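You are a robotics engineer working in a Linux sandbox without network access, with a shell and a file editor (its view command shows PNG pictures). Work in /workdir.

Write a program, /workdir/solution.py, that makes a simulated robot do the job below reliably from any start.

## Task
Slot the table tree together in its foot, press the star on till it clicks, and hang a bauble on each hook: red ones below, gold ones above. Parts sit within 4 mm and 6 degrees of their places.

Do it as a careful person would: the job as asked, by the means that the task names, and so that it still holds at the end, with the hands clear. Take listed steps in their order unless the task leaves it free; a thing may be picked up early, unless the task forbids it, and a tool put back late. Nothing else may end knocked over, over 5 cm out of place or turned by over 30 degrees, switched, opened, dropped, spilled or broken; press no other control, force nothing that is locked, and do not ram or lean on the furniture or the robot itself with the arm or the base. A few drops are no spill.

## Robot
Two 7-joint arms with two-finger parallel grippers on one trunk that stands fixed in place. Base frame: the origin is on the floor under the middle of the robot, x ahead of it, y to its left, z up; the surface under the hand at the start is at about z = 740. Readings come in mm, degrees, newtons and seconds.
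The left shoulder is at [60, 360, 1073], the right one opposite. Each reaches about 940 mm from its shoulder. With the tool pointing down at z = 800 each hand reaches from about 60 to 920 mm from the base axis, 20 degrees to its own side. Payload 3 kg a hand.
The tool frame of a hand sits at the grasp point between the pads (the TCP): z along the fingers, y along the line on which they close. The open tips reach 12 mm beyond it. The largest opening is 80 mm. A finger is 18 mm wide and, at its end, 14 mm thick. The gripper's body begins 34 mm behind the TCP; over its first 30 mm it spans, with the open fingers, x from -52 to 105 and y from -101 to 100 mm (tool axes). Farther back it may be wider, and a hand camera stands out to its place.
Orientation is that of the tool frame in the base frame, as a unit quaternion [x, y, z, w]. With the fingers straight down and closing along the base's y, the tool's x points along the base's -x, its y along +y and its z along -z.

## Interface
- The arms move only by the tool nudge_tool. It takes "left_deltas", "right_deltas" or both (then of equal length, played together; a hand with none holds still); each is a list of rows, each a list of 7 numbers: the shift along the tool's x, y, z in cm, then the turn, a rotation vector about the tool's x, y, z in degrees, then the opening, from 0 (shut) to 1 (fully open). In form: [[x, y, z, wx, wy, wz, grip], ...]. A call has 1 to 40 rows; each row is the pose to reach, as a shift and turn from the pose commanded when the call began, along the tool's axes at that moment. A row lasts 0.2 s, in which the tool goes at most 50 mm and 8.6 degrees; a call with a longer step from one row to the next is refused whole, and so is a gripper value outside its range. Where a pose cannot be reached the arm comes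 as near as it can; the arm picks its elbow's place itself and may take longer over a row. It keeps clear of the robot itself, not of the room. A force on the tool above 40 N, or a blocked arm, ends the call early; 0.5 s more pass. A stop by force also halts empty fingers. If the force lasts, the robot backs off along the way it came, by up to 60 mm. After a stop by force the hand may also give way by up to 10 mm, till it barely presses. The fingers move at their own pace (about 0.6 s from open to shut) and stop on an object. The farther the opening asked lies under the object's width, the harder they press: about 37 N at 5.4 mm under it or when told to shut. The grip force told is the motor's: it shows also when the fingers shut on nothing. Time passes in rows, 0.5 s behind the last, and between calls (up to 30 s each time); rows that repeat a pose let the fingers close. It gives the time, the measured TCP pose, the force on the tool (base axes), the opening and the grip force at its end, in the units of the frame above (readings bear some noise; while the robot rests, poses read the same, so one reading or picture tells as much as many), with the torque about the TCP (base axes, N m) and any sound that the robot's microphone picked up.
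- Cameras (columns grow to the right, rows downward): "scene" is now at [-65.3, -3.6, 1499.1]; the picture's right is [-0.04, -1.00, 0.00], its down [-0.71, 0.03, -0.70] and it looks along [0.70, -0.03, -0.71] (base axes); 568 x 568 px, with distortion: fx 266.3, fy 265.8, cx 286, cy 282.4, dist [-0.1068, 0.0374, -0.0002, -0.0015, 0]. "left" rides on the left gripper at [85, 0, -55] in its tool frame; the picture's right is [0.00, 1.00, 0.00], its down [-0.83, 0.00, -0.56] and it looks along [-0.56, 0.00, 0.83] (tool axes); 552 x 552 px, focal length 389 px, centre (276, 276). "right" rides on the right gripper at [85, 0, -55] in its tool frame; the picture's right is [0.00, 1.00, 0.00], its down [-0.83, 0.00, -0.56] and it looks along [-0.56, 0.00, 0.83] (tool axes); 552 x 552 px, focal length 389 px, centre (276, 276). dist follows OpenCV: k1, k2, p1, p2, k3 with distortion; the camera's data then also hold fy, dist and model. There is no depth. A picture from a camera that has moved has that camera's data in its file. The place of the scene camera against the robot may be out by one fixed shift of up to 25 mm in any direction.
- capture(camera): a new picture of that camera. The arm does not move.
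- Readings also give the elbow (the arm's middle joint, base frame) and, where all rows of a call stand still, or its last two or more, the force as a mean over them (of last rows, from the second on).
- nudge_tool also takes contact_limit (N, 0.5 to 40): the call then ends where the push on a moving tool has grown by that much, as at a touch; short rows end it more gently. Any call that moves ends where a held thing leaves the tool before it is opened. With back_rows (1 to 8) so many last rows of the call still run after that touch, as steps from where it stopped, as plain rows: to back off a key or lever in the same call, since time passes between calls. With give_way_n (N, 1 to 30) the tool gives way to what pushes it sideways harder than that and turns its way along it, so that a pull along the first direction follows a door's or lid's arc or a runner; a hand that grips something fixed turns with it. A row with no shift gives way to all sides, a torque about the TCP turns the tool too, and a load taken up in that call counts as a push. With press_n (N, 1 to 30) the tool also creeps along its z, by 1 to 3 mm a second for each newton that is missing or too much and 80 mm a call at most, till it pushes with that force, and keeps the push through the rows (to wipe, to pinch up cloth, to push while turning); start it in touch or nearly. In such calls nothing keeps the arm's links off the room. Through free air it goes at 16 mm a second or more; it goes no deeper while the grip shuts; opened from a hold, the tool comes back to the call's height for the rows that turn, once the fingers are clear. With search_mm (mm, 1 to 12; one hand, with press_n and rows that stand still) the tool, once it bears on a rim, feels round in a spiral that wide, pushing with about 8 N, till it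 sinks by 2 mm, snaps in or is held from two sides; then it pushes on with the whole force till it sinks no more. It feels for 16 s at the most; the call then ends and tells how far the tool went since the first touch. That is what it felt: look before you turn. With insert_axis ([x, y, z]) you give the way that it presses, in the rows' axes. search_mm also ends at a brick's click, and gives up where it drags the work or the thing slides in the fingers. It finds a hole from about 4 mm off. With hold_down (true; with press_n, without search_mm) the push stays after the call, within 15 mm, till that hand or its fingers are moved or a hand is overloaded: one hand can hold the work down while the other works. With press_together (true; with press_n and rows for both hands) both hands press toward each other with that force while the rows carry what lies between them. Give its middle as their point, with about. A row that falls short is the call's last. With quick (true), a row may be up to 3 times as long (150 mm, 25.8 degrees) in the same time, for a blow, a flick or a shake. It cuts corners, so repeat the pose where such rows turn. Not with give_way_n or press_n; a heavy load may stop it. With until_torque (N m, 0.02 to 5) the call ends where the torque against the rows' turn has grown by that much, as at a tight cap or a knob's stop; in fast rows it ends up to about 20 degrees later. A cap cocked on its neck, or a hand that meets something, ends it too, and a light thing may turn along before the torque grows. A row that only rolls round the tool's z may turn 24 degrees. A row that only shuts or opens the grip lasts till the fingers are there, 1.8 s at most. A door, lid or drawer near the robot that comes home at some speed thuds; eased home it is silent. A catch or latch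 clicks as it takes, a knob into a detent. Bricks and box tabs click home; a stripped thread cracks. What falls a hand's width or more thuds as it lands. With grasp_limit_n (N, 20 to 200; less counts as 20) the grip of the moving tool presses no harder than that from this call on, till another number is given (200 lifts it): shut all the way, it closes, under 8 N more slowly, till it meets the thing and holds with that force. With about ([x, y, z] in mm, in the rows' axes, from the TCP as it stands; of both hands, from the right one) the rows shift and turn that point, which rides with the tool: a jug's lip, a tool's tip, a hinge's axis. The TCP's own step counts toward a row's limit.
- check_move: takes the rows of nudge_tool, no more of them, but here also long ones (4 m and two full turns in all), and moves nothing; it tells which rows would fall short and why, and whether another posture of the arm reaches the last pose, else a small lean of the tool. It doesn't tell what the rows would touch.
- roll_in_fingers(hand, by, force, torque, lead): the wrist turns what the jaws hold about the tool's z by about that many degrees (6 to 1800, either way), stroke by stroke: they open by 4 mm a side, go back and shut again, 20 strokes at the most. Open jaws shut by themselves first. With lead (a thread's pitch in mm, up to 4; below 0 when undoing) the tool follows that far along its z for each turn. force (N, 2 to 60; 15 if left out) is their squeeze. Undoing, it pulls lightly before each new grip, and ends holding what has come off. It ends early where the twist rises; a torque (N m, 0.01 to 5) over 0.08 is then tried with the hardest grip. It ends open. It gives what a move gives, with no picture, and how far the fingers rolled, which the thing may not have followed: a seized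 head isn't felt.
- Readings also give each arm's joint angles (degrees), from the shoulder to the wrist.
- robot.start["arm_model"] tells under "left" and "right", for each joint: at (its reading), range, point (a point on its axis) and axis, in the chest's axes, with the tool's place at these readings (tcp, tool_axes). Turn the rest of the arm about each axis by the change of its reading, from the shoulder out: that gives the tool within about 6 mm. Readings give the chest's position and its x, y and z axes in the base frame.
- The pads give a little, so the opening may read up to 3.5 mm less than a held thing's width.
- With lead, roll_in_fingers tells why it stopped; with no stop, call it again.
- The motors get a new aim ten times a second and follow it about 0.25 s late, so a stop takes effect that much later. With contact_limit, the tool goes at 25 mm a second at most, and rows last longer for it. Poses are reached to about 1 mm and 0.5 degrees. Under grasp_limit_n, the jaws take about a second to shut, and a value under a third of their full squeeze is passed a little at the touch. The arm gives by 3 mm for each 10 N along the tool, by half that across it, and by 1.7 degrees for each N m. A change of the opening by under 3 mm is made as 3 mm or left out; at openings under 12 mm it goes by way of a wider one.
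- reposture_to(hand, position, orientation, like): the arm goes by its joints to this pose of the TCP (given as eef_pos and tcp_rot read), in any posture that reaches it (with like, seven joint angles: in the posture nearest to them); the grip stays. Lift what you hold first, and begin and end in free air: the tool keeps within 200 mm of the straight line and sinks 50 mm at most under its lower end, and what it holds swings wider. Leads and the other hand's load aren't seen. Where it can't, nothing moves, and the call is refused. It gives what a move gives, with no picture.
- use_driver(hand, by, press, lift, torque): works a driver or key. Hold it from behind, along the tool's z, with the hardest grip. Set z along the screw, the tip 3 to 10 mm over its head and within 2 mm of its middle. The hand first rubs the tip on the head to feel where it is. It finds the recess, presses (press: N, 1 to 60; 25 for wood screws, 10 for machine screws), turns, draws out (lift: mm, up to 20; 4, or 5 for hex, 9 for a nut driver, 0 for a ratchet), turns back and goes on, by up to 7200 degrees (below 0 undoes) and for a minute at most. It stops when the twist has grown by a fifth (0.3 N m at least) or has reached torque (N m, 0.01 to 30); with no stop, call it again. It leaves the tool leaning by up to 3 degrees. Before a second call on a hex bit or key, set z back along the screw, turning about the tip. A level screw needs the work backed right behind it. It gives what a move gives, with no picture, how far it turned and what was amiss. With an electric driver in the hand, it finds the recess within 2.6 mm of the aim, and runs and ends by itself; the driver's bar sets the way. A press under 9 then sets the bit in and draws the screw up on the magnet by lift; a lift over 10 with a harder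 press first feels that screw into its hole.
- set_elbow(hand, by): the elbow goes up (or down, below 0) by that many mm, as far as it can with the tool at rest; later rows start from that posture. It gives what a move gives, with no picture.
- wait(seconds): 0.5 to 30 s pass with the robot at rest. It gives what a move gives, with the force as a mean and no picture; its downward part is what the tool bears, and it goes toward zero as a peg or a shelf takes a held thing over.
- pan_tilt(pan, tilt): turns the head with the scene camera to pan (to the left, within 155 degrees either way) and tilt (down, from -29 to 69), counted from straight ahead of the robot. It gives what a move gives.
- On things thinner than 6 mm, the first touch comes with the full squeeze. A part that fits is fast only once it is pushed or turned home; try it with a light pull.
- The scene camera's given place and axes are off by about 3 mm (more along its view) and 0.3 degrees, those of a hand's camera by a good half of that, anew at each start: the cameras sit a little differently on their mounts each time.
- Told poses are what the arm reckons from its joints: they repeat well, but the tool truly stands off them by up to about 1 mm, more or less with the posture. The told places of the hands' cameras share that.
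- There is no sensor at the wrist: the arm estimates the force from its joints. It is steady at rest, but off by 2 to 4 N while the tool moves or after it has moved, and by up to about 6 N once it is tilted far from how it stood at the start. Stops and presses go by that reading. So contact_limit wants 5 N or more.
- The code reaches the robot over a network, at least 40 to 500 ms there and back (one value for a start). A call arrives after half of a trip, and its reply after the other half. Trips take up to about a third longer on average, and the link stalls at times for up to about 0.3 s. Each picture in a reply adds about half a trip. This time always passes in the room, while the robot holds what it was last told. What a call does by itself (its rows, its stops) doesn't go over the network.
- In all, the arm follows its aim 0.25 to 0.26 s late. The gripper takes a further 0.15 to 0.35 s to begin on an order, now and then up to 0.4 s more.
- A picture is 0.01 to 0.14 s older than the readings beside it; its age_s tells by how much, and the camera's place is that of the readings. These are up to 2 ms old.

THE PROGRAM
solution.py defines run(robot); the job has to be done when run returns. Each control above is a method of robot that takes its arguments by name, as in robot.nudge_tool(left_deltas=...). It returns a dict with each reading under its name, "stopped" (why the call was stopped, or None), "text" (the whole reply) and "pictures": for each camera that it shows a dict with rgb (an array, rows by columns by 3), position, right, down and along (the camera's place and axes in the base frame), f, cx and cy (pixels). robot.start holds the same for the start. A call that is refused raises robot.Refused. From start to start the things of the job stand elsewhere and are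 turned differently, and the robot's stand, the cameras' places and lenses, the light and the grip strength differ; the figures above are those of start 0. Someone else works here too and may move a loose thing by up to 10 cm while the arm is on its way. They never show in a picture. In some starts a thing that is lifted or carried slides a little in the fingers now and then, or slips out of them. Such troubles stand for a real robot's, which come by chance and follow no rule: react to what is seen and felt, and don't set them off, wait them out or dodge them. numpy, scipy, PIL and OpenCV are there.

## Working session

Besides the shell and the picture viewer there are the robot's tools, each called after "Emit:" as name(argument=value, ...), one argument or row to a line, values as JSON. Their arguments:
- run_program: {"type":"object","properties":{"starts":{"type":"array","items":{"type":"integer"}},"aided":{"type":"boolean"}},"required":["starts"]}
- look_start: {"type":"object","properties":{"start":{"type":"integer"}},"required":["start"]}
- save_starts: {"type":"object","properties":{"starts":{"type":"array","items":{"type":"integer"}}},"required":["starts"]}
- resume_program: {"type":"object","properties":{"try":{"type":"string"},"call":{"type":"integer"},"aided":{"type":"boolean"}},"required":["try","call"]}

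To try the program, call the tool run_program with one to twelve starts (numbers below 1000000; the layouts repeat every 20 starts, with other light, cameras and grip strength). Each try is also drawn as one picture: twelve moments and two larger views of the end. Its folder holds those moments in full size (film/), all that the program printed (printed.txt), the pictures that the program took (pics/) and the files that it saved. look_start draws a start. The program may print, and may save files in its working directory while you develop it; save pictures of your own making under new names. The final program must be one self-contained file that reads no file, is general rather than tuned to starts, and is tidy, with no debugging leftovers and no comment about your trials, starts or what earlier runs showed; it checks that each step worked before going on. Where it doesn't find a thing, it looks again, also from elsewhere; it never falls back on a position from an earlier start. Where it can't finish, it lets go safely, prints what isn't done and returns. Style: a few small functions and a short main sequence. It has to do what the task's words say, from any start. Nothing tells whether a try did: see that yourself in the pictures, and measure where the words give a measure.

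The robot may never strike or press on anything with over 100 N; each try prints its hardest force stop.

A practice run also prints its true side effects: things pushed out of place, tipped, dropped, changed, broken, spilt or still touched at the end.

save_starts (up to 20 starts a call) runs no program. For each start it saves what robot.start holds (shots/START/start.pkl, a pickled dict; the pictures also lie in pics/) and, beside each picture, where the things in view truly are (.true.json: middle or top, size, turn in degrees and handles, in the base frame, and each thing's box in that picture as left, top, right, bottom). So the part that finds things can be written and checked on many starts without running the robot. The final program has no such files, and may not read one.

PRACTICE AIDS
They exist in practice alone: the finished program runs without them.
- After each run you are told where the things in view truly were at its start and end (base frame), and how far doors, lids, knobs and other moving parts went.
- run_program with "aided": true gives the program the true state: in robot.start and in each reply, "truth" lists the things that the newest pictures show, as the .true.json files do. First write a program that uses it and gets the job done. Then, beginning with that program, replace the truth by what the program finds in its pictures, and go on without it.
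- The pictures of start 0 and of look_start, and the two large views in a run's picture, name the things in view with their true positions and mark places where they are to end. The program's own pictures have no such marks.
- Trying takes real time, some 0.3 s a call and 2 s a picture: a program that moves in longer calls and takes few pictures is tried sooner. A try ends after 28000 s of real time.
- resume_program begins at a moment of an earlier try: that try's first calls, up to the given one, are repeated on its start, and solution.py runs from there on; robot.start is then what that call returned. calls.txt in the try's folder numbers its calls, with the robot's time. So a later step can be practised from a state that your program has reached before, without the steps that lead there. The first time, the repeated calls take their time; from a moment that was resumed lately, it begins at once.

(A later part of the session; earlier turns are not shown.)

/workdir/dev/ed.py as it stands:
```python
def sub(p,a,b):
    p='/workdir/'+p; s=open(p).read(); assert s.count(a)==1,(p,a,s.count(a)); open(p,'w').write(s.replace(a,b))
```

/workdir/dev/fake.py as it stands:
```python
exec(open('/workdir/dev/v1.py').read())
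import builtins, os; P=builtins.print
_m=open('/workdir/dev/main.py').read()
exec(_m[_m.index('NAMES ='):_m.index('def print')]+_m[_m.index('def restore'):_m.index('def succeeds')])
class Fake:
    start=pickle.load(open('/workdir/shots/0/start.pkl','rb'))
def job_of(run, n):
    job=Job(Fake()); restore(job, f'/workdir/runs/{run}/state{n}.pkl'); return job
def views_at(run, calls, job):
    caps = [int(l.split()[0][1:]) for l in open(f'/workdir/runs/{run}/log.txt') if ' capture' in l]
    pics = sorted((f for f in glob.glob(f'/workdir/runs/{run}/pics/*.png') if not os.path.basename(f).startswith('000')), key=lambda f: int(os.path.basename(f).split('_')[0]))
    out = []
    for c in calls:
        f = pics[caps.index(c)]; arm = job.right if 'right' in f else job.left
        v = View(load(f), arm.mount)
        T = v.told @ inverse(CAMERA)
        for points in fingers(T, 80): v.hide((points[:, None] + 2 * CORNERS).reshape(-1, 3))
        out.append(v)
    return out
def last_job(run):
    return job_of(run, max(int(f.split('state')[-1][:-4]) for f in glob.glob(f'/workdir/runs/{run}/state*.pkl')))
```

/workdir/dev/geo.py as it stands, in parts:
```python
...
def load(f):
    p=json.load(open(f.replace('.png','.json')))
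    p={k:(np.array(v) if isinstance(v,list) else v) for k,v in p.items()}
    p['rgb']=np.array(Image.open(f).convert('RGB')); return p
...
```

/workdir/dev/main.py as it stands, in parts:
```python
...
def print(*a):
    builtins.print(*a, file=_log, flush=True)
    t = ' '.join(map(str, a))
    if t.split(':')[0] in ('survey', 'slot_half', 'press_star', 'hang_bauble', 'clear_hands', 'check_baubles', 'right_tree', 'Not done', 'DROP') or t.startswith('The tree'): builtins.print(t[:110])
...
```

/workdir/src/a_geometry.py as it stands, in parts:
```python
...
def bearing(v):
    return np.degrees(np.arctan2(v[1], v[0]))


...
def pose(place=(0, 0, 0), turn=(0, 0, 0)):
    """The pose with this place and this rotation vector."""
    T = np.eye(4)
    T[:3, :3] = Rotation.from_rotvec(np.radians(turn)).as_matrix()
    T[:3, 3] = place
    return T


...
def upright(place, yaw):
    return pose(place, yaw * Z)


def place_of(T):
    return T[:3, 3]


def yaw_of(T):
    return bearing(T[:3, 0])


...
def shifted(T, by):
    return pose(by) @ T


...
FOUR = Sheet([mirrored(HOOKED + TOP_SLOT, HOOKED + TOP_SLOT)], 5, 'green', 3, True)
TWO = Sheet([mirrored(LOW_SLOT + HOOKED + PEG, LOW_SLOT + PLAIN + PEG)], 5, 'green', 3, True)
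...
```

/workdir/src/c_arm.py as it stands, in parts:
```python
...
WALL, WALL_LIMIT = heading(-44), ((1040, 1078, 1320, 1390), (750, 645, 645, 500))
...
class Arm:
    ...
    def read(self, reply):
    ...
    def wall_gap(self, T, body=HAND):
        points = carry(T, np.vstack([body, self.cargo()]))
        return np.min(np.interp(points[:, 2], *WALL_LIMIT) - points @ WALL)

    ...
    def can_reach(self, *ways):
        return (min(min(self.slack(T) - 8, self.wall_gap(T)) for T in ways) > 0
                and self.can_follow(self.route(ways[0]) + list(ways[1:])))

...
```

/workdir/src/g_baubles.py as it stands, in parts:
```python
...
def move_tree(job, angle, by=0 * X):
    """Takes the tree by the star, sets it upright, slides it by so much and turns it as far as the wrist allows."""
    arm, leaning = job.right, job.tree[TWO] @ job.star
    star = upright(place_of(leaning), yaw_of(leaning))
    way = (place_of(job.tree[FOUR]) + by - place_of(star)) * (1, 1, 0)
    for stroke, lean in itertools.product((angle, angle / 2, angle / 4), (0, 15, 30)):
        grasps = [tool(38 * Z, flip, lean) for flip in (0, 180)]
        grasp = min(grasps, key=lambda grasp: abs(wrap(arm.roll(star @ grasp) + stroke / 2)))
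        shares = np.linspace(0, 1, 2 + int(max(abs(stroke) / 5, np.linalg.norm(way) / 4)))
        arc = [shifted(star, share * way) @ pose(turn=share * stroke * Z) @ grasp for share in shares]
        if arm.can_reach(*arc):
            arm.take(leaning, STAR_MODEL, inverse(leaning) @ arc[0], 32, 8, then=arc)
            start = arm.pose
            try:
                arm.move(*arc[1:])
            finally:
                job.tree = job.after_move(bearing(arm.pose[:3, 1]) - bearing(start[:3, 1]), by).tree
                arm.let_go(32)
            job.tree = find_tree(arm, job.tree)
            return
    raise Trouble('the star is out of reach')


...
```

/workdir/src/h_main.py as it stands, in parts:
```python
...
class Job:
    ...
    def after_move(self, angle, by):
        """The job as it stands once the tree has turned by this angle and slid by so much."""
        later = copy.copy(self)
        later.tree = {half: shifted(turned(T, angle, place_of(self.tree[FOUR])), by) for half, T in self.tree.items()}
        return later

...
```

```bash
cd /workdir && cat src/f_star.py src/d_g_stand.py
```

```text
# ---------------------------------------------------------------- pressing the star on

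STAR_GRASP = tool(36 * Z, 0, 20)
STAR_MIDDLE, STAR_WIDTH = 34 * Z, 45.6


def star_plans(job, relief, star):
    """Ways to stand a lying star on the open table, or else to lay it there with its tip toward the robot."""
    spots = [upright(place_of(job.foot) + far * heading(way) + (TABLE_Z + 1 - FOOT_Z) * Z, 180)
             for way in (135, 148) for far in (145, 165)]
    spots = [T for T in spots if relief.below(carry(T, 1.5 * DISC)) > 0]
    standing = [T @ pose(turn=yaw * Z) for T in spots for yaw in range(0, 360, 30)]
    lying = [T @ pose(6 * Z, 90 * Z) @ pose(turn=93 * X) @ pose(-STAR_MIDDLE, face * Z)
             for T in spots for face in (0, 180)]
    for grasp in sorted(edge_grasps(relief, star, 43, STAR_WIDTH), key=lambda grasp: grasp[2, 0] > 0):
        yield grasp, STAR_WIDTH + 16, standing
    for points in (0, 2, -2, 1, -1):
        turn = pose(STAR_MIDDLE, 72 * points * Y) @ pose(-STAR_MIDDLE)
        for grasp in edge_grasps(relief, star @ turn, 43, STAR_WIDTH):
            yield turn @ grasp, STAR_WIDTH + 16, lying


def take_star(job, top):
    """Lifts the star by its faces. If it has fallen over, it is first stood up."""
    arm, seat = job.right, job.board @ pose(STAR_SEAT)
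    seats = [seat, shifted(top, 3 * Z)]
    for _ in range(6):
        star = find_star(arm, seats)
        if apart(star, seat)[0] > 10:
            job.loose = spot_baubles(two_views(arm, place_of(job.board), 320), [])
        star = star @ pose(turn=180 * round(wrap(45 - yaw_of(star)) / 180) * Z)
        relief = job.relief(star @ pose(STAR_MIDDLE))
        for T in (star, star @ pose(turn=180 * Z)):
            if arm.fits(relief, T @ STAR_GRASP, 32):
                arm.take(T, STAR_MODEL, STAR_GRASP, 32, 8)
                return arm.lift()
        seats = [stand_up(job, relief, star, STAR_MODEL, STAR_WIDTH, star_plans(job, relief, star))]
    raise Trouble('the star does not stay standing')


def sight_peg(view, tree, star):
    """Where the tree's top lies from the star's socket in this view: true across the view, rough along it."""
    across = np.cross(Z, place_of(star) - place_of(view.pose))
    half = max(tree, key=lambda half: abs(across @ tree[half][:3, 0]))
    covers = [(other, T) for other, T in tree.items() if other is not half] + [(STAR, star)]
    seen, share, _ = fit([view], model(half), tree[half], (3, 3, 3, 0, 0, 0), 6, covers, FOOT_Z + 130)
    socket, socket_share, _ = fit([view], model(SOCKET), star, (3, 3, 3, 0, 0, 0), 5)
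    require(min(share, socket_share) > 0.4, 'the star is not over the peg')
    return carry(seen, TREE_TOP * Z) - place_of(socket)


def line_up_star(job, top):
    """Sights the held star over the peg with both cameras. Gives the way from its socket to the tree's top."""
    right, left, held = job.right, job.left, job.right.held
    for hover in (30, 20, 20, 20):
        right.move(shifted(top, (hover + 4) * Z) @ inverse(held), shifted(top, hover * Z) @ inverse(held), stay=1)
        own = right.look(at_load=True)
        side = left.look_at(place_of(top) + 20 * Z, 270, yaw_of(top) - 65, 15) if hover == 30 else left.look()
        star, share, _ = fit([side], STAR_MODEL, right.pose @ held, (4, 3, 4, 0, 5, 0), 8)
        require(share > 0.3, 'the star is not in the hand')
        tilt = turn_of(inverse(right.pose @ held) @ star)[1]
        rays = [place_of(top) - place_of(view.pose) for view in (own, side)]
        a, b = (unit(np.cross(Z, ray)) for ray in rays)
        c = unit(np.cross(rays[1], b))
        own_way, side_way = sight_peg(own, job.tree, right.pose @ held), sight_peg(side, job.tree, star)
        way = np.linalg.solve([a, b, c], [a @ own_way, b @ side_way, c @ side_way])
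        if hover == 20 and np.hypot(*way[:2]) < 1.2 and abs(tilt) < 2:
            return way
        star = right.pose @ held @ pose(turn=tilt * (abs(tilt) > 1.5) * Y)
        held = right.held = inverse(right.pose) @ shifted(star, place_of(top) - way - place_of(star))
    raise Trouble('the star does not line up with the peg')


def press_star(job):
    """Sets the star on the peg and presses it till it clicks."""
    arm = job.right
    arm.put_back()
    job.tree = find_tree(arm, job.tree)
    top = upright(carry(job.tree[TWO], TREE_TOP * Z), arm.facing(job.foot) - 40)
    take_star(job, top)
    arm.travel(shifted(top, 34 * Z) @ inverse(arm.held), then=[top @ inverse(arm.held)])
    arm.heard = ''
    for _ in range(4):
        way = line_up_star(job, top)
        seat = shifted(arm.pose, way)
        arm.push(shifted(seat, 16 * Z), shifted(seat, -2 * Z), step=1.5, contact_limit=6)
        require(arm.held is not None, 'the star has left the hand')
        if arm.pose[2, 3] - seat[2, 3] < 7:
            break
    else:
        raise Trouble('the star does not find the peg')
    down = (-arm.pose[2, :3]).tolist()
    for force in (15, 23, 30, 35):
        if 'snap' not in arm.heard:
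            arm.push(arm.pose, stay=8, press_n=force, insert_axis=down)
    arm.push(arm.pose, stay=8, press_n=2, insert_axis=down)
    require('snap' in arm.heard, 'the star does not click')
    job.star = inverse(job.tree[TWO]) @ top
    arm.let_go(32)
    job.left.park()


# ---------------------------------------------------------------- standing up what has fallen

DISC = np.array([radius * heading(angle) for radius in (10, 25, 40) for angle in range(0, 360, 20)])
FINGERTIP_SIDES = [(0, 9), (180, 9), (90, 14), (-90, 14)]


def edge_grasps(relief, thing, height, width):
    """Grasps across a lying sheet, on its edges at this height, with the fingertips just clear of what it lies on."""
    grasps = []
    for side, lean in itertools.product((90, -90), range(-135, 136, 5)):
        T = thing @ tool(height * Z, side, lean) @ pose(-5 * Z)
        low = min(map(relief.below, fingers(T, width + 16)))
        if low > -9:
            grasps.append(inverse(thing) @ shifted(T, max(0.5 - low, 0) * Z))
    return sorted(grasps, key=lambda grasp: (thing @ grasp)[2, 2])


def push_aside(job, relief, bulk):
    """Pushes a thing that is hemmed in a little way into the open, with the shut fingertips."""
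    def crowding(way):
        around = middle * (1, 1, 0) + 30 * heading(way) + (points[:, 2].min() + 6) * Z + DISC
        return np.mean(relief.over(around) < 0) - 0.15 * heading(way) @ unit(inland - middle)

    arm, middle, points = job.right, bulk[0].mean(axis=0), np.vstack(bulk)
    inland = place_of(job.foot) + 165 * heading(148)
    ways = sorted(range(0, 360, 15), key=crowding)
    for way, aside, (turn, reach) in itertools.product(ways, (0, 7, -7), FINGERTIP_SIDES):
        behind, line = np.max((middle - points) @ heading(way)), middle + aside * heading(way + 90)
        start, there, end = (tool(line + (ahead - reach) * heading(way), way + turn, 0)
                             for ahead in (-behind - 4, 0, 14))
        rise = 1.5 - min(relief.room(start, 0), relief.room(there, 0))
        start, end = shifted(start, rise * Z), shifted(end, rise * Z)
        if rise < 18 and arm.fits(relief, start, 0) and arm.can_reach(start, end):
            arm.opening = 0
            arm.travel(shifted(start, 50 * Z), then=[start, end])
            if not arm.push(start, step=5, stay=1, contact_limit=8):
                arm.push(end, step=2, contact_limit=8)
            return arm.move(shifted(arm.pose, 50 * Z), step=15)
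    raise Trouble('the hand has no room to pick it up')


def stand_up(job, relief, thing, shapes, width, plans):
    """Sets a fallen thing down anew, and tells about where. A plan is a grasp, its opening and the poses to go to."""
    arm = job.right
    for grasp, opening, goals in plans:
        if not arm.fits(relief, thing @ grasp, opening):
            continue
        goals = sorted((T for T in goals if arm.fits(relief, T @ grasp, width + 16)),
                       key=lambda T: abs(arm.roll(T @ grasp)) - arm.slack(T @ grasp) / 10)
        for goal in goals[:6] if goals and arm.can_reach(thing @ grasp) else []:
            if arm.can_reach(goal @ grasp):
                arm.take(thing, shapes, inverse(thing) @ shifted(thing @ grasp, -1.5 * Z), opening, width)
                arm.lift()
                arm.set_down(goal)
                return goal
    push_aside(job, relief, bulk_of(shapes, thing))
    return thing
```

```bash
cd /workdir && ls runs | grep -E "start(0|20|40|60|80|100)$" | tr '\n' ' '; for d in src_bak*; do echo $d; grep -h "WALL, WALL_LIMIT\|^HAND = " -A1 $d/c_arm.py; done; python - <<'E'
import json,glob,numpy as np
for i in range(20):
    f=glob.glob(f'/workdir/shots/{i}/pics/*scene*.true.json')[0]
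    t=json.load(open(f))
    t=t if isinstance(t,list) else t.get('things',t)
    for x in t:
        if x['name']=='tree foot':
            m=x.get('middle') or x.get('top'); print(i, m, round(0.719*m[0]-0.695*m[1]))
E
```

```text
015_start0 017_start0 018_start0 019_start0 020_start0 021_start0 022_start0 023_start0 024_start0 025_start0 026_start20 028_start20 029_start20 031_start0 039_start20 040_start20 041_start20 042_start20 050_start20 058_start0 068_start20 080_start40 src_bak1
HAND = np.array([((-21, -102, -100), (21, 102, -34)), ((21, -15, -85), (105, 15, -48)),
                 ((-52, -12, -80), (-21, 12, -46)), ((-42, -42, -272), (42, 42, -100))])
--
WALL, WALL_LIMIT = heading(-44), ((1055, 1095, 1320, 1390), (750, 645, 645, 500))

src_bak2
WALL, WALL_LIMIT = heading(-44), ((1055, 1095, 1320, 1390), (750, 645, 645, 500))

--
HAND = filled(((-21, -102, -100), (21, 102, -34)), ((21, -15, -85), (105, 15, -48)),
              ((-52, -12, -80), (-21, 12, -46)), ((-42, -42, -272), (42, 42, -100)))
src_bak3
WALL, WALL_LIMIT = heading(-44), ((1055, 1095, 1320, 1390), (750, 645, 645, 500))

--
HAND = filled(((-21, -102, -100), (21, 102, -34)), ((21, -15, -85), (105, 15, -48)),
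              ((-52, -12, -80), (-21, 12, -46)), ((-42, -42, -272), (42, 42, -100)))
src_bak4
WALL, WALL_LIMIT = heading(-44), ((1055, 1095, 1320, 1390), (750, 645, 645, 500))

--
HAND = filled(((-21, -102, -100), (21, 102, -34)), ((21, -15, -85), (105, 15, -48)),
              ((-52, -12, -80), (-21, 12, -46)), ((-42, -42, -272), (42, 42, -100)))
src_bak5
WALL, WALL_LIMIT = heading(-44), ((1055, 1095, 1320, 1390), (750, 645, 645, 500))

--
HAND = filled(((-21, -102, -100), (21, 102, -34)), ((21, -15, -85), (105, 15, -48)),
              ((-52, -12, -80), (-21, 12, -46)), ((-42, -42, -272), (42, 42, -100)))
src_bak6
WALL, WALL_LIMIT = heading(-44), ((1055, 1095, 1320, 1390), (750, 645, 645, 500))

--
HAND = filled(((-21, -102, -100), (21, 102, -34)), ((21, -15, -85), (105, 15, -48)),
              ((-52, -12, -80), (-21, 12, -46)), ((-42, -42, -272), (42, 42, -100)))
src_bak7
WALL, WALL_LIMIT = heading(-44), ((1055, 1095, 1320, 1390), (750, 645, 645, 500))

--
HAND = filled(((-21, -102, -100), (21, 102, -34)), ((21, -15, -85), (105, 15, -48)),
              ((-52, -12, -80), (-21, 12, -46)), ((-42, -42, -272), (42, 42, -100)))
src_bak8
WALL, WALL_LIMIT = heading(-44), ((1040, 1078, 1320, 1390), (750, 645, 645, 500))

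--
HAND = filled(((-21, -102, -100), (21, 102, -34)), ((21, -15, -85), (105, 15, -48)),
              ((-52, -12, -80), (-21, 12, -46)), ((-42, -42, -272), (42, 42, -100)))
src_bak9
WALL, WALL_LIMIT = heading(-44), ((1040, 1078, 1320, 1390), (750, 645, 645, 500))

--
HAND = filled(((-21, -102, -100), (21, 102, -34)), ((21, -15, -85), (105, 15, -48)),
              ((-52, -12, -80), (-21, 12, -46)), ((-42, -42, -272), (42, 42, -100)))Traceback (most recent call last):
  File "<stdin>", line 8, in <module>
TypeError: 'NoneType' object is not subscriptable
```

View /workdir/runs/084_start120/film.png

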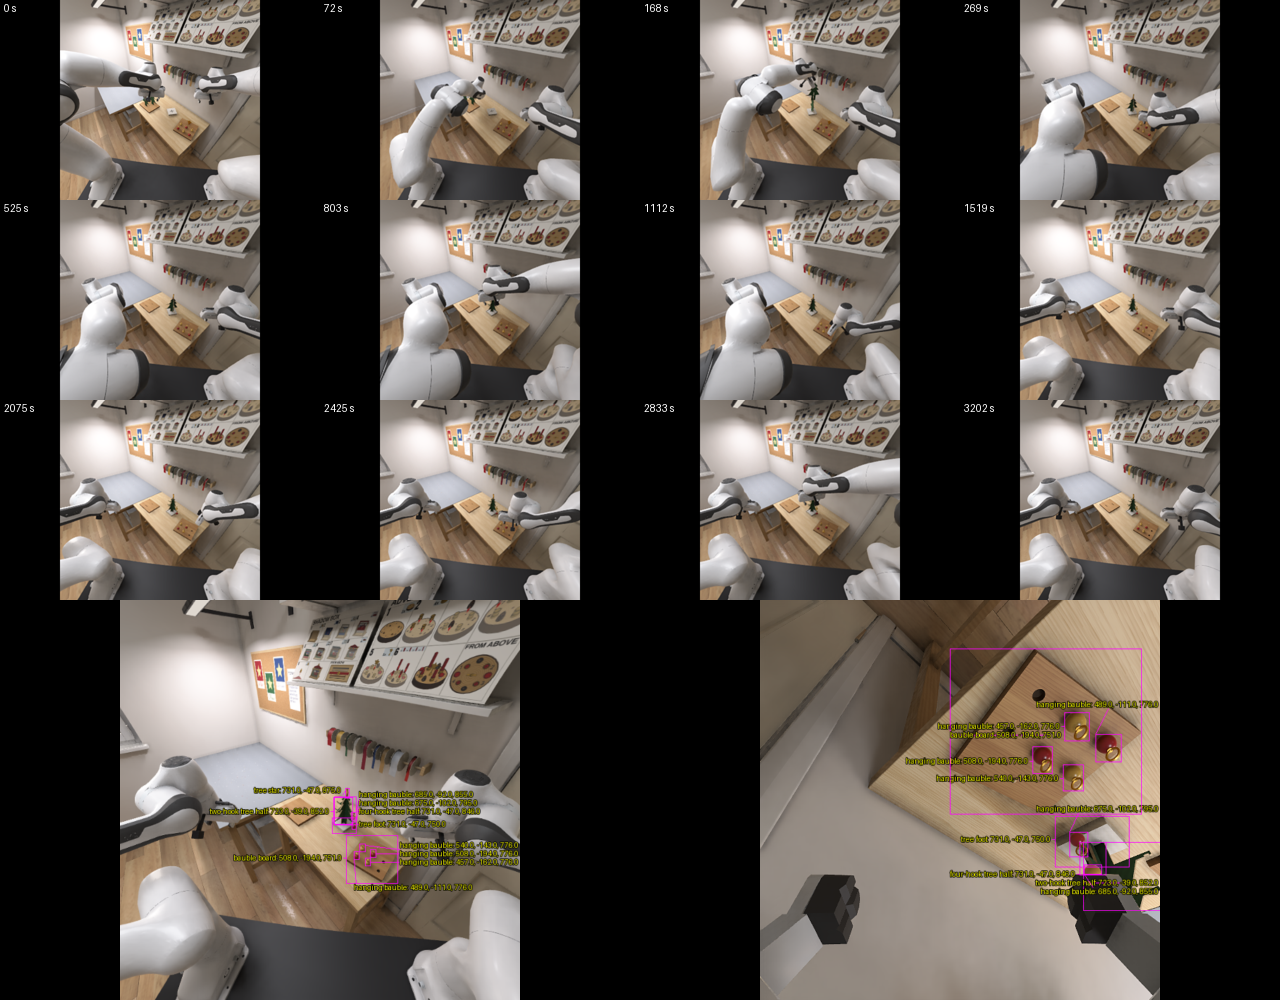

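```bash
cd /workdir && python - <<'E'
import json,glob,numpy as np
out=[]
for i in range(20):
    for f in glob.glob(f'/workdir/shots/{i}/pics/*.true.json'):
        t=json.load(open(f))
        t=t if isinstance(t,list) else t.get('things',t)
        x=[x for x in t if x['name']=='tree foot']
        if x:
            if not out: print(x[0])
            m=[v for k,v in x[0].items() if 'middle' in k or 'top' in k][0]; out.append((round(0.719*m[0]-0.695*m[1]),i)); break
print(sorted(out))
E
ls runs/080_start40 | head -30; grep -c . runs/080_start40/log.txt; grep -h "stopped" runs/07[5-9]*/log.txt runs/080*/log.txt | grep -v "changed by as much\|held thing" | cut -c1-260 | head; ls -la --time-style=full-iso src_bak7/c_arm.py src_bak8/c_arm.py runs/080_start40/log.txt runs/081_start110/log.txt
```

```text
{'name': 'tree foot', 'centre': [730.0, -47.0, 750.0], 'size': [100.0, 100.0, 21.0], 'yaw': -164.0, 'tilt': 0, 'foot_top_z': [740.0, 761.0], 'box': [272, 263, 303, 288]}
[(3, 0), (3, 1), (3, 2), (3, 3), (3, 4), (3, 5), (3, 6), (3, 7), (3, 8), (3, 9), (3, 10), (3, 11), (3, 12), (3, 13), (3, 14), (3, 15), (3, 16), (3, 17), (3, 18), (3, 19)]
calls.txt
film
film.png
fit9.jpg
log.txt
pics
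printed.txt
solution.py
state0.pkl
state317.pkl
state40.pkl
state85.pkl
297
  #114 t=171.5 r 5  p=[736.7, -44.3, 829.7] F=[-2.0, 0.3, -0.6] w=61.9 q=[16, 60, 11, 61, 4, 68, -2] the right wrist leant on something, up to 60 N | hardest press of base, trunk or arm so far: 56 N | stopped in row 3 (right hand): the arm was blocked (hand on
slot_half: stopped in row 3 (right hand): the arm was blocked (hand on something outside); the commanded pose is now the measured one
  #117 t=175.3 r 2  p=[734.8, -46.3, 833.6] F=[-2.3, -0.1, -0.4] w=61.9 q=[16, 59, 11, 61, 4, 69, -3] the right wrist leant on something, up to 19 N | hardest press of base, trunk or arm so far: 56 N | stopped in row 2 (right hand): the arm was blocked; the co
  #521 t=929.3 r 12  p=[619.1, -120.9, 910.8] F=[0.6, -1.7, 2.2] w=79.9 q=[-3, 37, 13, 100, -128, -33, 77] the right wrist leant on something, up to 28 N | stopped in row 2 (right hand): the arm was blocked (hand on something outside); the commanded pose is no
right_tree: stopped in row 2 (right hand): the arm was blocked (hand on something outside); the commanded pose is now the measured one
  #524 t=934.0 r 2  p=[614.9, -123.3, 910.6] F=[-0.1, 0.4, 1.1] w=79.9 q=[-4, 36, 13, 101, -129, -33, 78] the right wrist leant on something, up to 27 N | stopped in row 2 (right hand): the arm was blocked; the commanded pose is now the measured one
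  #527 t=937.0 r 14  p=[592.0, -102.0, 928.2] F=[1.7, -0.1, 2.0] w=79.9 q=[-2, 32, 14, 105, -128, -32, 78] stopped in row 2 (right hand): the force on the tool passed its limit at 40 N (the readings are from after the stop); the commanded pose is now the measu
right_tree: stopped in row 2 (right hand): the force on the tool passed its limit at 40 N (the readings are from after the stop); the commanded pose is now the measured one
  #530 t=941.7 r 2  p=[588.2, -102.7, 930.7] F=[0.4, -1.0, 1.4] w=79.9 q=[-2, 31, 14, 106, -127, -32, 78] the right wrist leant on something, up to 27 N | stopped in row 2 (right hand): the arm was blocked; the commanded pose is now the measured one
  #533 t=945.8 r 13  p=[550.3, -82.3, 997.9] F=[1.2, -0.9, 0.1] w=79.9 q=[-16, 24, 36, 108, -147, -31, 103] the right forearm leant on something, up to 58 N | hardest press of base, trunk or arm so far: 38 N | stopped in row 4 (right hand): the arm was blocked
-rw-r--r-- 1 agent agent 26436 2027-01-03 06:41:09.940904753 +0000 runs/080_start40/log.txt
-rw-r--r-- 1 agent agent 47439 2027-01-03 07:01:27.088850092 +0000 runs/081_start110/log.txt
-rw-r--r-- 1 agent agent 14219 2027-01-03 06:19:34.753310311 +0000 src_bak7/c_arm.py
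-rw-r--r-- 1 agent agent 14219 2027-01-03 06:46:16.154135898 +0000 src_bak8/c_arm.py
```

```bash
cd /workdir && python - <<'E'
import json,glob,numpy as np
out=[]
for i in range(20):
    for f in glob.glob(f'/workdir/shots/{i}/pics/*.true.json'):
        t=json.load(open(f))
        t=t if isinstance(t,list) else t.get('things',t)
        x=[x for x in t if x['name']=='tree foot']
        if x:
            m=x[0]['centre']; out.append((round(0.719*m[0]-0.695*m[1]),round(0.695*m[0]+0.719*m[1]),i)); break
print(sorted(out))
# pictures that see the point near the reels
P=np.array([0.719*680+0.695*480,-0.695*680+0.719*480,1110])
import os
res=[]
for f in glob.glob('/workdir/runs/08[14]_start*/pics/*.json'):
    if 'true' in f or 'scene' in f: continue
    j=json.load(open(f))
    if not res: print(j); res.append((0,0,0,''))
    d=P-np.array(j['position']); z=d@j['along']
    if z>0 and abs(d@j['right']/z)<0.6 and abs(d@j['down']/z)<0.65: res.append((round(z),round(d@j['right']/z,2),round(d@j['down']/z,2),f[14:]))
print(len(res)); print(res[:40])
E
```

```text
[(468, 490, 18), (479, 473, 16), (483, 474, 7), (491, 469, 13), (491, 499, 5), (496, 497, 1), (508, 491, 2), (510, 527, 9), (514, 508, 4), (524, 509, 19), (526, 475, 6), (527, 502, 11), (529, 493, 14), (529, 519, 15), (530, 460, 12), (532, 475, 8), (536, 480, 17), (538, 528, 3), (541, 488, 10), (558, 474, 0)]
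{'position': [509.6, -108.4, 876.5], 'right': [-0.3736, 0.9276, -0.0027], 'down': [0.2545, 0.1052, 0.9613], 'along': [0.892, 0.3585, -0.2754], 'f': 388.9, 'cx': 276.0, 'cy': 276.0, 'age_s': 0.044}
49
[(0, 0, 0, ''), (346, np.float64(0.23), np.float64(0.49), '081_start117/pics/190_left.json'), (320, np.float64(-0.11), np.float64(0.59), '081_start117/pics/079_left.json'), (320, np.float64(-0.11), np.float64(0.59), '081_start117/pics/132_left.json'), (346, np.float64(0.23), np.float64(0.49), '081_start117/pics/193_left.json'), (316, np.float64(-0.13), np.float64(0.59), '081_start110/pics/079_left.json'), (314, np.float64(-0.13), np.float64(0.6), '081_start110/pics/133_left.json'), (349, np.float64(0.21), np.float64(0.49), '081_start110/pics/194_left.json'), (349, np.float64(0.21), np.float64(0.49), '081_start110/pics/191_left.json'), (394, np.float64(0.21), np.float64(0.46), '081_start101/pics/220_left.json'), (347, np.float64(-0.18), np.float64(0.6), '081_start101/pics/106_left.json'), (347, np.float64(-0.18), np.float64(0.61), '081_start101/pics/159_left.json'), (394, np.float64(0.21), np.float64(0.46), '081_start101/pics/216_left.json'), (383, np.float64(0.17), np.float64(0.47), '084_start124/pics/402_left.json'), (332, np.float64(-0.2), np.float64(0.6), '084_start124/pics/126_left.json'), (383, np.float64(0.17), np.float64(0.47), '084_start124/pics/405_left.json'), (333, np.float64(-0.2), np.float64(0.59), '084_start124/pics/176_left.json'), (360, np.float64(-0.11), np.float64(0.61), '081_start107/pics/105_left.json'), (392, np.float64(0.27), np.float64(0.47), '081_start107/pics/311_left.json'), (361, np.float64(-0.12), np.float64(0.61), '081_start107/pics/258_left.json'), (392, np.float64(0.27), np.float64(0.47), '081_start107/pics/315_left.json'), (310, np.float64(-0.26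), np.float64(0.58), '084_start123/pics/078_left.json'), (308, np.float64(-0.26), np.float64(0.58), '084_start123/pics/131_left.json'), (372, np.float64(0.1), np.float64(0.48), '084_start123/pics/188_left.json'), (371, np.float64(0.1), np.float64(0.48), '084_start123/pics/191_left.json'), (351, np.float64(-0.19), np.float64(0.61), '084_start125/pics/078_left.json'), (351, np.float64(-0.19), np.float64(0.61), '084_start125/pics/132_left.json'), (399, np.float64(0.2), np.float64(0.47), '084_start125/pics/334_left.json'), (399, np.float64(0.2), np.float64(0.47), '084_start125/pics/337_left.json'), (307, np.float64(-0.08), np.float64(0.57), '084_start120/pics/079_left.json'), (305, np.float64(-0.08), np.float64(0.57), '084_start120/pics/132_left.json'), (325, np.float64(0.23), np.float64(0.49), '084_start120/pics/193_left.json'), (325, np.float64(0.23), np.float64(0.5), '084_start120/pics/196_left.json'), (347, np.float64(-0.17), np.float64(0.6), '084_start121/pics/153_left.json'), (347, np.float64(-0.18), np.float64(0.61), '084_start121/pics/101_left.json'), (393, np.float64(0.2), np.float64(0.47), '084_start121/pics/215_left.json'), (393, np.float64(0.2), np.float64(0.47), '084_start121/pics/212_left.json'), (373, np.float64(0.16), np.float64(0.48), '081_start119/pics/190_left.json'), (321, np.float64(-0.21), np.float64(0.6), '081_start119/pics/078_left.json'), (324, np.float64(-0.21), np.float64(0.59), '081_start119/pics/132_left.json')]
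```

```bash
cd /workdir && cat > /tmp/reel.py <<'E'
import json,glob,numpy as np,cv2
def P(n,s,z): return np.array([0.719*n+0.695*s,-0.695*n+0.719*s,z])
fs=['081_start117/pics/190_left','081_start101/pics/220_left','084_start120/pics/193_left','084_start120/pics/079_left']
ims=[]
for f in fs:
    j=json.load(open('/workdir/runs/'+f+'.json')); im=cv2.imread(glob.glob('/workdir/runs/'+f+'.[pj][np]g')[0])
    def pr(p):
        d=p-np.array(j['position']); z=d@j['along']; return (int(276+389*d@j['right']/z),int(276+389*d@j['down']/z))
    for n,z,c in ((645,1085,(255,0,0)),(661,1084,(0,0,255)),(763,1085,(0,255,0))):
        cv2.line(im,pr(P(n,330,z)),pr(P(n,640,z)),c,1)
    ims.append(im); print(j['position'])
cv2.imwrite('/tmp/reel.png',np.vstack([np.hstack(ims[:2]),np.hstack(ims[2:])]))
E
python /tmp/reel.py
```

```text
[667.2, 226.2, 1035.6]
[634.6, 264.7, 1036.8]
[686.2, 210.0, 1038.2]
[534.7, 66.2, 1176.4]
```

View /tmp/reel.png

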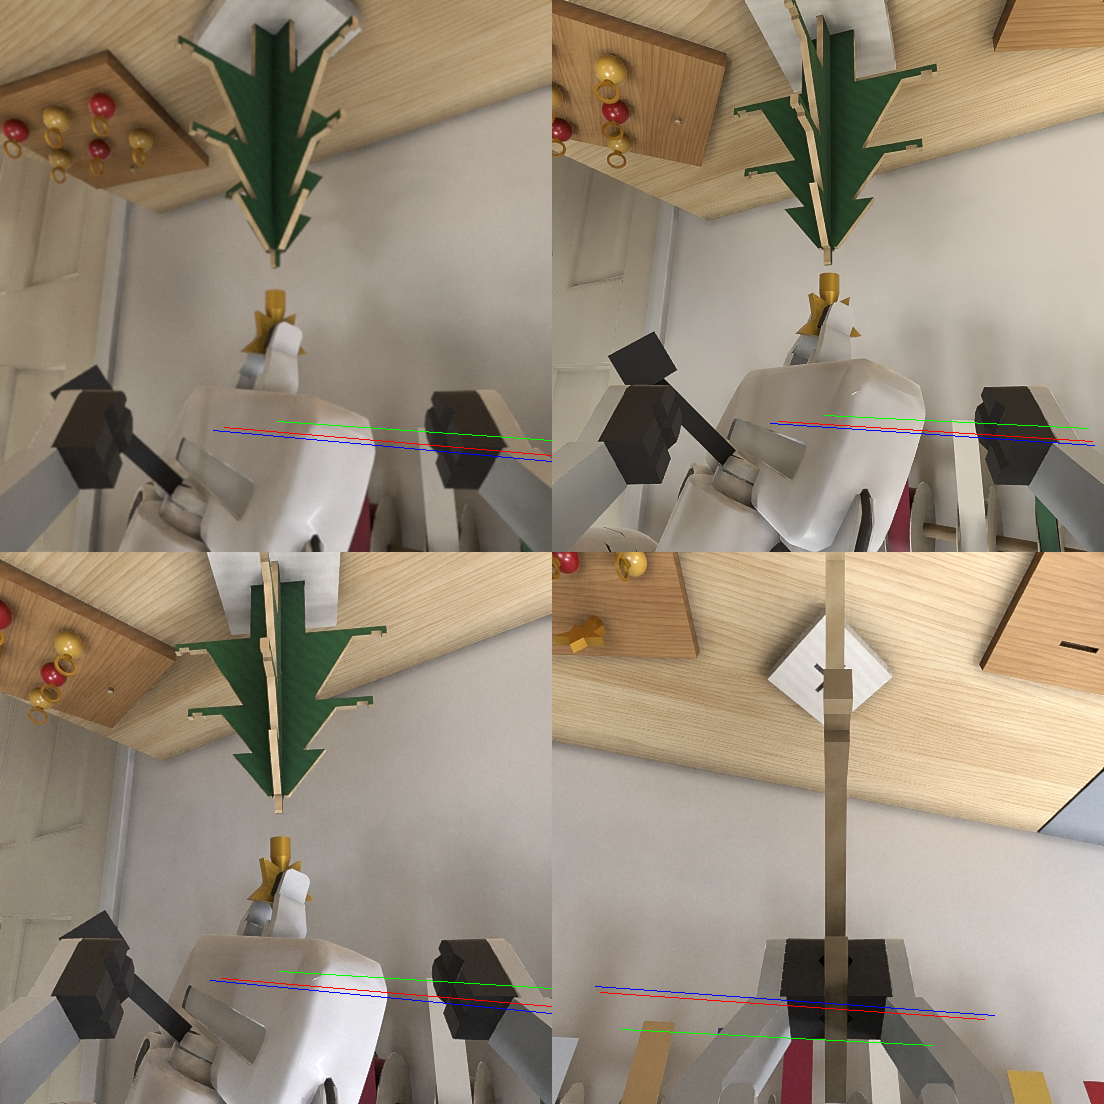

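```bash
cd /workdir && python - <<'E'
exec(open('/workdir/dev/ed.py').read())
sub('src/g_baubles.py','''    """Takes the tree by the star, sets it upright, slides it by so much and turns it as far as the wrist allows."""
    arm, leaning = job.right, job.tree[TWO] @ job.star
    star = upright(place_of(leaning), yaw_of(leaning))
    way = (place_of(job.tree[FOUR]) + by - place_of(star)) * (1, 1, 0)
''','''    """Takes the tree by the star, sets it upright, slides it by so much and turns it as far as the wrist allows.

    Where the turning hand needs the room, the tree also slides off the wall.
    """
    arm, leaning, base = job.right, job.tree[TWO] @ job.star, place_of(job.tree[FOUR])
    star = upright(place_of(leaning), yaw_of(leaning))
    way = (base + by - place_of(star)) * (1, 1, 0)
''')
sub('src/g_baubles.py','''for share in shares]
        if arm.can_reach(*arc):''','''for share in shares]
        backs = np.minimum.accumulate([0] + [arm.wall_gap(T) - 1 for T in arc[1:]])
        arc = [shifted(T, back * WALL) for T, back in zip(arc, backs)]
        if arm.can_reach(*arc):''')
sub('src/g_baubles.py','''                job.tree = job.after_move(bearing(arm.pose[:3, 1]) - bearing(start[:3, 1]), by).tree
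''','''                turn = bearing(arm.pose[:3, 1]) - bearing(start[:3, 1])
                job.tree = job.after_move(turn, (place_of(arm.pose) - base) * (1, 1, 0)).tree
''')
E
for s in 121 122 123 124 125; do echo "--- $s"; grep "^== hang\|off_notch\|^hang" runs/084_start$s/log.txt | sed 's/ yaw.*//; s/  fit[0-9]* off_notch//' | awk '/^==/{printf "\n%s %s %s:", $3,$4,$6; next} {printf " %s", $3}'; echo; done
```

```text
--- 121

['far', 'red'] 192: share=0.00 share=0.93
['far', 'gold'] 264: share=0.03 share=0.91
['left', 'red'] 309: share=0.00 share=0.94
['left', 'gold'] 389: share=0.04 share=0.72
['near', 'red'] 431: share=0.00 share=0.92
['near', 'gold'] 487: share=0.03 share=0.95 share=0.92 share=0.92 share=0.93 share=0.71 share=0.90 share=1.00
--- 122

['far', 'red'] 171: share=0.00 share=0.90
['far', 'gold'] 252: share=0.00 share=0.77
['left', 'red'] 296: share=0.00 share=0.93
['left', 'gold'] 360: share=0.00 share=0.75
['near', 'red'] 405: share=0.00 share=0.94 share=0.92
['near', 'gold'] 490: share=0.00 share=0.70 share=0.92 share=0.90 share=0.87 share=0.83 share=0.90 share=1.00
--- 123

['far', 'red'] 171: share=0.00 share=0.71
['far', 'gold'] 233: share=0.00 share=0.82
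['left', 'red'] 279: share=0.00 share=0.65
['left', 'gold'] 342: share=0.00 share=0.96
['near', 'red'] 386: share=0.00 share=0.88
['near', 'gold'] 455: share=0.00 share=0.60 share=0.92 share=0.95 share=0.85 share=0.58 share=0.60 share=1.00
--- 124

['far', 'red'] 367: share=0.00 share=0.93
['far', 'gold'] 425: share=0.00 share=0.82
['left', 'red'] 469: share=0.00 share=0.91 share=0.93
['left', 'gold'] 553: share=0.00 share=0.81
['near', 'red'] 595: share=0.00 share=0.93
['near', 'gold'] 654: share=0.00 share=0.95 share=0.90 share=1.00 share=0.85 share=0.59 share=0.88 share=0.98
--- 125

['far', 'red'] 303: share=0.00 share=0.95 share=0.93 share=0.92 share=0.93 bauble share=0.92 share=0.93 share=0.92 share=0.94 share=0.94
['far', 'gold'] 554: share=0.00 share=0.86
['left', 'red'] 599: share=0.00 share=0.94 share=0.93 share=0.94 share=0.94 bauble share=0.94 share=0.93 share=0.93 share=0.94
['left', 'gold'] 821: share=0.00 share=0.91
['near', 'red'] 867: share=0.00 share=0.93
['near', 'gold'] 928: share=0.00 share=0.78 share=0.90 share=1.00 share=0.83 share=0.61 share=0.90 share=1.00
```

```bash
cd /workdir && cat >> dev/log.py <<'E'
_off = off_notch
def off_notch(views, tree, side, colour):
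    r = _off(views, tree, side, colour); print('  OFF', side, colour, len(views), r); return r
E
cat dev/v19.py | head -30; sed -n '/== hang_bauble \[.far., .red/,/== hang_bauble \[.far., .gold/p' runs/084_start125/log.txt | grep -v "capture\| check" | sed 's/ q=\[[^]]*\]//; s/  */ /g' | sed -n '22,90p' | cut -c1-150
```

```text
exec(open('/workdir/dev/fake.py').read())
import re
def pics_of(run):
    caps = [int(l.split()[0][1:]) for l in open(f'/workdir/runs/{run}/log.txt') if ' capture' in l]
    pics = sorted((f for f in glob.glob(f'/workdir/runs/{run}/pics/*.png') if not os.path.basename(f).startswith('000')), key=lambda f: int(os.path.basename(f).split('_')[0]))
    return dict(zip(caps,pics))
if __name__=='__main__':
  for run in sorted(os.path.basename(r) for r in glob.glob('/workdir/runs/08[01]*')):
    L=open(f'/workdir/runs/{run}/log.txt').read().splitlines(); pics=pics_of(run); job=last_job(run); out=[]
    for i,l in enumerate(L):
        m=re.search(r'sight_hook (gold|red)',l)
        if not m: continue
        v=View(load(pics[int(L[i-1].split()[0][1:])]), job.right.mount); T=v.told@inverse(CAMERA)
        for points in fingers(T, 18.5): v.hide((points[:, None] + 2 * CORNERS).reshape(-1, 3))
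        ring=T@inverse(RING_GRASP)@pose(BALL_DROP*Z)
        shapes=[(s, pose(-BALL_DROP*Z)@loc) for s,loc in bauble_model(m[1])]
        seen,share,_=max((fit([v],shapes,ring@pose(turn=t*Y),(1.5,1,2,5,8,0),5) for t in (0,-15,15)),key=lambda f:f[1])
        D=inverse(ring)@seen
        out.append(f'{m[1][0]} {share:.2f} {place_of(D).round(1)[[0,2]].tolist()} p{turn_of(D)[1]:.0f} top{carry(D,7.5*Z)[0]:.1f}')
    if out: P(run[4:], ' | '.join(out))
 #336 t=551.4 r 11 p=[388.2, -105.5, 866.2] F=[-2.0, 0.4, -0.6] w=79.6 
 spot_baubles r[ 480. -108. 765.]y30t2 r[397. -85. 766.]y-151t1 r[503. -26. 765.]y30t2 g[ 427. -138. 766.]y30t1 g[450. -55. 765.]y29t2 g[611. -84. 767
 #338 elbow right 558.4 [130, 36, -84, 150, 64, 42, -74] None
 #340 t=560.9 r 9 p=[374.2, -112.9, 840.0] F=[-1.0, -0.6, -0.8] w=34.3 
 fit32 take red n=1 share=0.80 [397.1 -84.8 765.5] yaw 29.5 tilt [0.3 1.2]
 #342 t=562.3 r 3 p=[395.2, -86.6, 828.5] F=[0.1, -0.4, 0.1] w=34.3 
 #343 t=564.5 r 8 {'contact_limit': 10} p=[393.7, -86.3, 793.7] F=[-0.2, -0.4, -0.2] w=34.3 
 #344 GRIP right w=18.7 t=566.1 p=[393.7, -86.4, 793.7]
 #344 t=566.1 r 4 p=[393.7, -86.4, 793.7] F=[-0.1, -0.4, -0.1] w=18.7 
 #345 t=567.7 r 5 p=[394.3, -86.2, 853.6] F=[1.0, -0.9, -2.2] w=18.7 
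 #347 t=570.2 r 9 p=[603.8, -58.4, 888.4] F=[-1.1, 0.8, -0.1] w=18.7 
 fit33 note_ring red n=1 share=0.48 [606.8 -55.7 884.3] yaw 39.3 tilt [-1.7 -0.9]
 fit34 bring_to_hook green n=1 share=0.97 [698.2 18.1 745.7] yaw -49.7 tilt [-0. 0.1]
 #349 t=572.7 r 8 p=[622.4, -44.1, 819.6] F=[-0.3, 0.7, -0.9] w=18.7 
 #350 t=574.5 r 6 p=[636.6, -32.8, 819.1] F=[-1.0, 0.4, -1.3] w=18.7 
 fit35 note_ring red n=1 share=0.48 [639.2 -29.9 815. ] yaw 39.1 tilt [ 6.7 -4. ]
 fit36 seat_bauble light n=1 share=0.60 [639.6 -30. 816. ] yaw -140.6 tilt [-0. 0.]
 #352 t=576.0 r 4 p=[636.9, -32.7, 815.0] F=[-1.0, -0.1, -0.3] w=18.7 
 #353 t=577.1 r 2 p=[636.9, -32.7, 815.1] F=[-0.9, 0.0, -0.2] w=18.7 
 #354 t=578.1 r 2 p=[636.9, -32.5, 815.1] F=[-0.5, -0.5, -1.4] w=18.7 
 #355 t=579.9 r 4 p=[636.9, -32.5, 815.1] F=[-0.6, -0.4, -1.3] w=32.0 
 #356 t=581.7 r 6 p=[582.3, -76.9, 845.6] F=[-0.2, -0.5, -2.1] w=32.0 
 #358 t=584.6 r 11 p=[609.3, -135.1, 1019.5] F=[-0.8, 1.8, -0.5] w=79.9 
 #359 elbow right 586.4 [60, 6, -40, 125, 29, 38, -61] None
 #362 t=589.6 r 12 p=[518.9, 16.9, 1019.4] F=[-0.8, 0.1, -0.9] w=79.9 
 fit_halves 0.82 four [698.2 18.1 746.2] yaw 39.3 tilt [0.1 0.1] two [698.5 18.1 746.4] yaw -49.6 tilt [0.1 0.1]
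 fit37 off_notch red n=2 share=0.95 [640.3 -32.2 786.3] yaw 39.3 tilt [0.1 0.1]
 #364 elbow right 592.6 [122, 50, -89, 122, 52, 48, 8] None
 #366 t=596.1 r 14 p=[599.5, -46.2, 860.8] F=[-0.2, -0.4, -1.1] w=34.7 
 fit38 take red n=1 share=0.38 [639. -30.7 786.2] yaw 39.3 tilt [0.1 0.1]
 #368 t=597.7 r 4 p=[612.7, -51.8, 823.9] F=[-1.0, -0.2, 0.0] w=34.7 
 #369 t=599.9 r 8 {'contact_limit': 10} p=[636.3, -33.1, 813.8] F=[-0.6, -0.4, -2.1] w=34.7 
 #370 GRIP right w=19.0 t=601.7 p=[636.3, -33.0, 813.9]
 #370 t=601.7 r 4 p=[636.3, -33.0, 813.9] F=[-0.5, -0.3, -2.1] w=19.0 
 #371 t=603.1 r 4 p=[636.4, -33.1, 820.3] F=[0.3, 0.5, -1.4] w=19.0 
 #372 t=604.1 r 2 p=[636.4, -33.1, 820.1] F=[0.3, 0.5, -1.3] w=19.0 
 fit39 note_ring red n=1 share=0.48 [639.2 -30.3 814.6] yaw 39.3 tilt [ 1.8 -1.4]
 fit40 seat_bauble light n=1 share=0.56 [639.1 -30.3 816.4] yaw -140.7 tilt [-0.1 -0.1]
 #374 t=605.5 r 3 p=[635.8, -32.6, 817.1] F=[-2.0, 0.1, -2.2] w=19.0 
 #375 t=606.5 r 2 p=[636.0, -32.7, 815.7] F=[-0.9, -0.6, -1.2] w=19.0 
 #376 t=607.5 r 2 p=[636.2, -33.0, 817.2] F=[-0.7, -0.6, -1.6] w=19.0 
 #377 t=609.3 r 4 p=[636.2, -33.0, 817.3] F=[-0.8, -0.6, -1.5] w=32.0 
 #378 t=611.1 r 6 p=[582.5, -77.5, 847.4] F=[-0.3, -0.5, -2.4] w=32.0 
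 #380 t=614.0 r 11 p=[609.3, -137.6, 1019.5] F=[-1.5, -0.4, 0.7] w=79.9 
 #381 elbow right 616.2 [45, 5, -25, 125, 27, 37, -60] None
 #384 t=619.4 r 11 p=[518.4, 16.5, 1020.5] F=[-0.2, 0.1, 0.4] w=79.9 
 fit_halves 0.83 four [698.2 18.3 745.8] yaw 39.2 tilt [0.1 0.1] two [698.4 18.2 746.2] yaw -49.5 tilt [0. 0.1]
 fit41 off_notch red n=2 share=0.93 [640.5 -32. 785.8] yaw 39.2 tilt [0.1 0.1]
 #386 elbow right 622.7 [122, 50, -89, 122, 52, 49, 8] None
 #388 t=626.2 r 14 p=[599.9, -45.2, 859.1] F=[-1.0, 0.1, -1.4] w=33.7 
 fit42 take red n=1 share=0.43 [639.1 -30.5 785.8] yaw 39.2 tilt [0.1 0.1]
 #390 t=628.0 r 4 p=[612.3, -50.9, 823.6] F=[0.7, 1.1, -2.2] w=33.7 
 #391 t=630.2 r 8 {'contact_limit': 10} p=[636.0, -33.8, 813.7] F=[-0.8, -1.1, -2.1] w=33.7 
 #392 GRIP right w=18.7 t=632.0 p=[636.2, -32.9, 813.8]
 #392 t=632.0 r 4 p=[636.2, -32.9, 813.8] F=[-1.3, -0.4, -0.7] w=18.7 
 #393 t=633.4 r 4 p=[636.5, -33.1, 820.7] F=[-0.4, 1.3, -2.6] w=18.7 
 #394 t=634.5 r 2 p=[636.5, -33.2, 819.2] F=[0.1, 0.4, -1.5] w=18.7 
 fit43 note_ring red n=1 share=0.45 [639.5 -30.3 814. ] yaw 39.4 tilt [ 1.4 -2.8]
 fit44 seat_bauble light n=1 share=0.58 [639.2 -30.2 815.9] yaw -140.8 tilt [-0.1 -0.1]
 #396 t=635.9 r 3 p=[635.5, -32.4, 816.1] F=[-0.4, 0.2, -0.5] w=18.7 
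 #397 t=636.9 r 2 p=[635.8, -33.6, 816.0] F=[-0.2, 0.6, -1.1] w=18.7 
 #398 t=637.9 r 2 p=[636.9, -32.8, 815.8] F=[-0.4, 0.2, -1.4] w=18.7 
 #399 t=638.9 r 2 p=[636.0, -33.8, 815.9] F=[-0.8, -0.2, -1.9] w=18.7 
 #400 t=639.9 r 2 p=[635.8, -32.5, 816.8] F=[-1.1, 1.4, -1.0] w=18.7 
 #401 t=640.9 r 2 p=[636.2, -33.1, 815.8] F=[0.2, 0.1, -2.1] w=18.7 
 #402 t=642.7 r 4 p=[636.2, -33.2, 815.8] F=[0.1, 0.0, -2.2] w=32.0 
 #403 t=644.5 r 6 p=[582.2, -77.2, 846.1] F=[0.6, -1.1, -2.0] w=32.0 
 #405 t=647.4 r 11 p=[607.8, -136.5, 1019.5] F=[-0.4, -0.9, 0.6] w=79.9 
 #406 elbow right 648.7 [89, 14, -70, 124, 41, 42, -69] None
```

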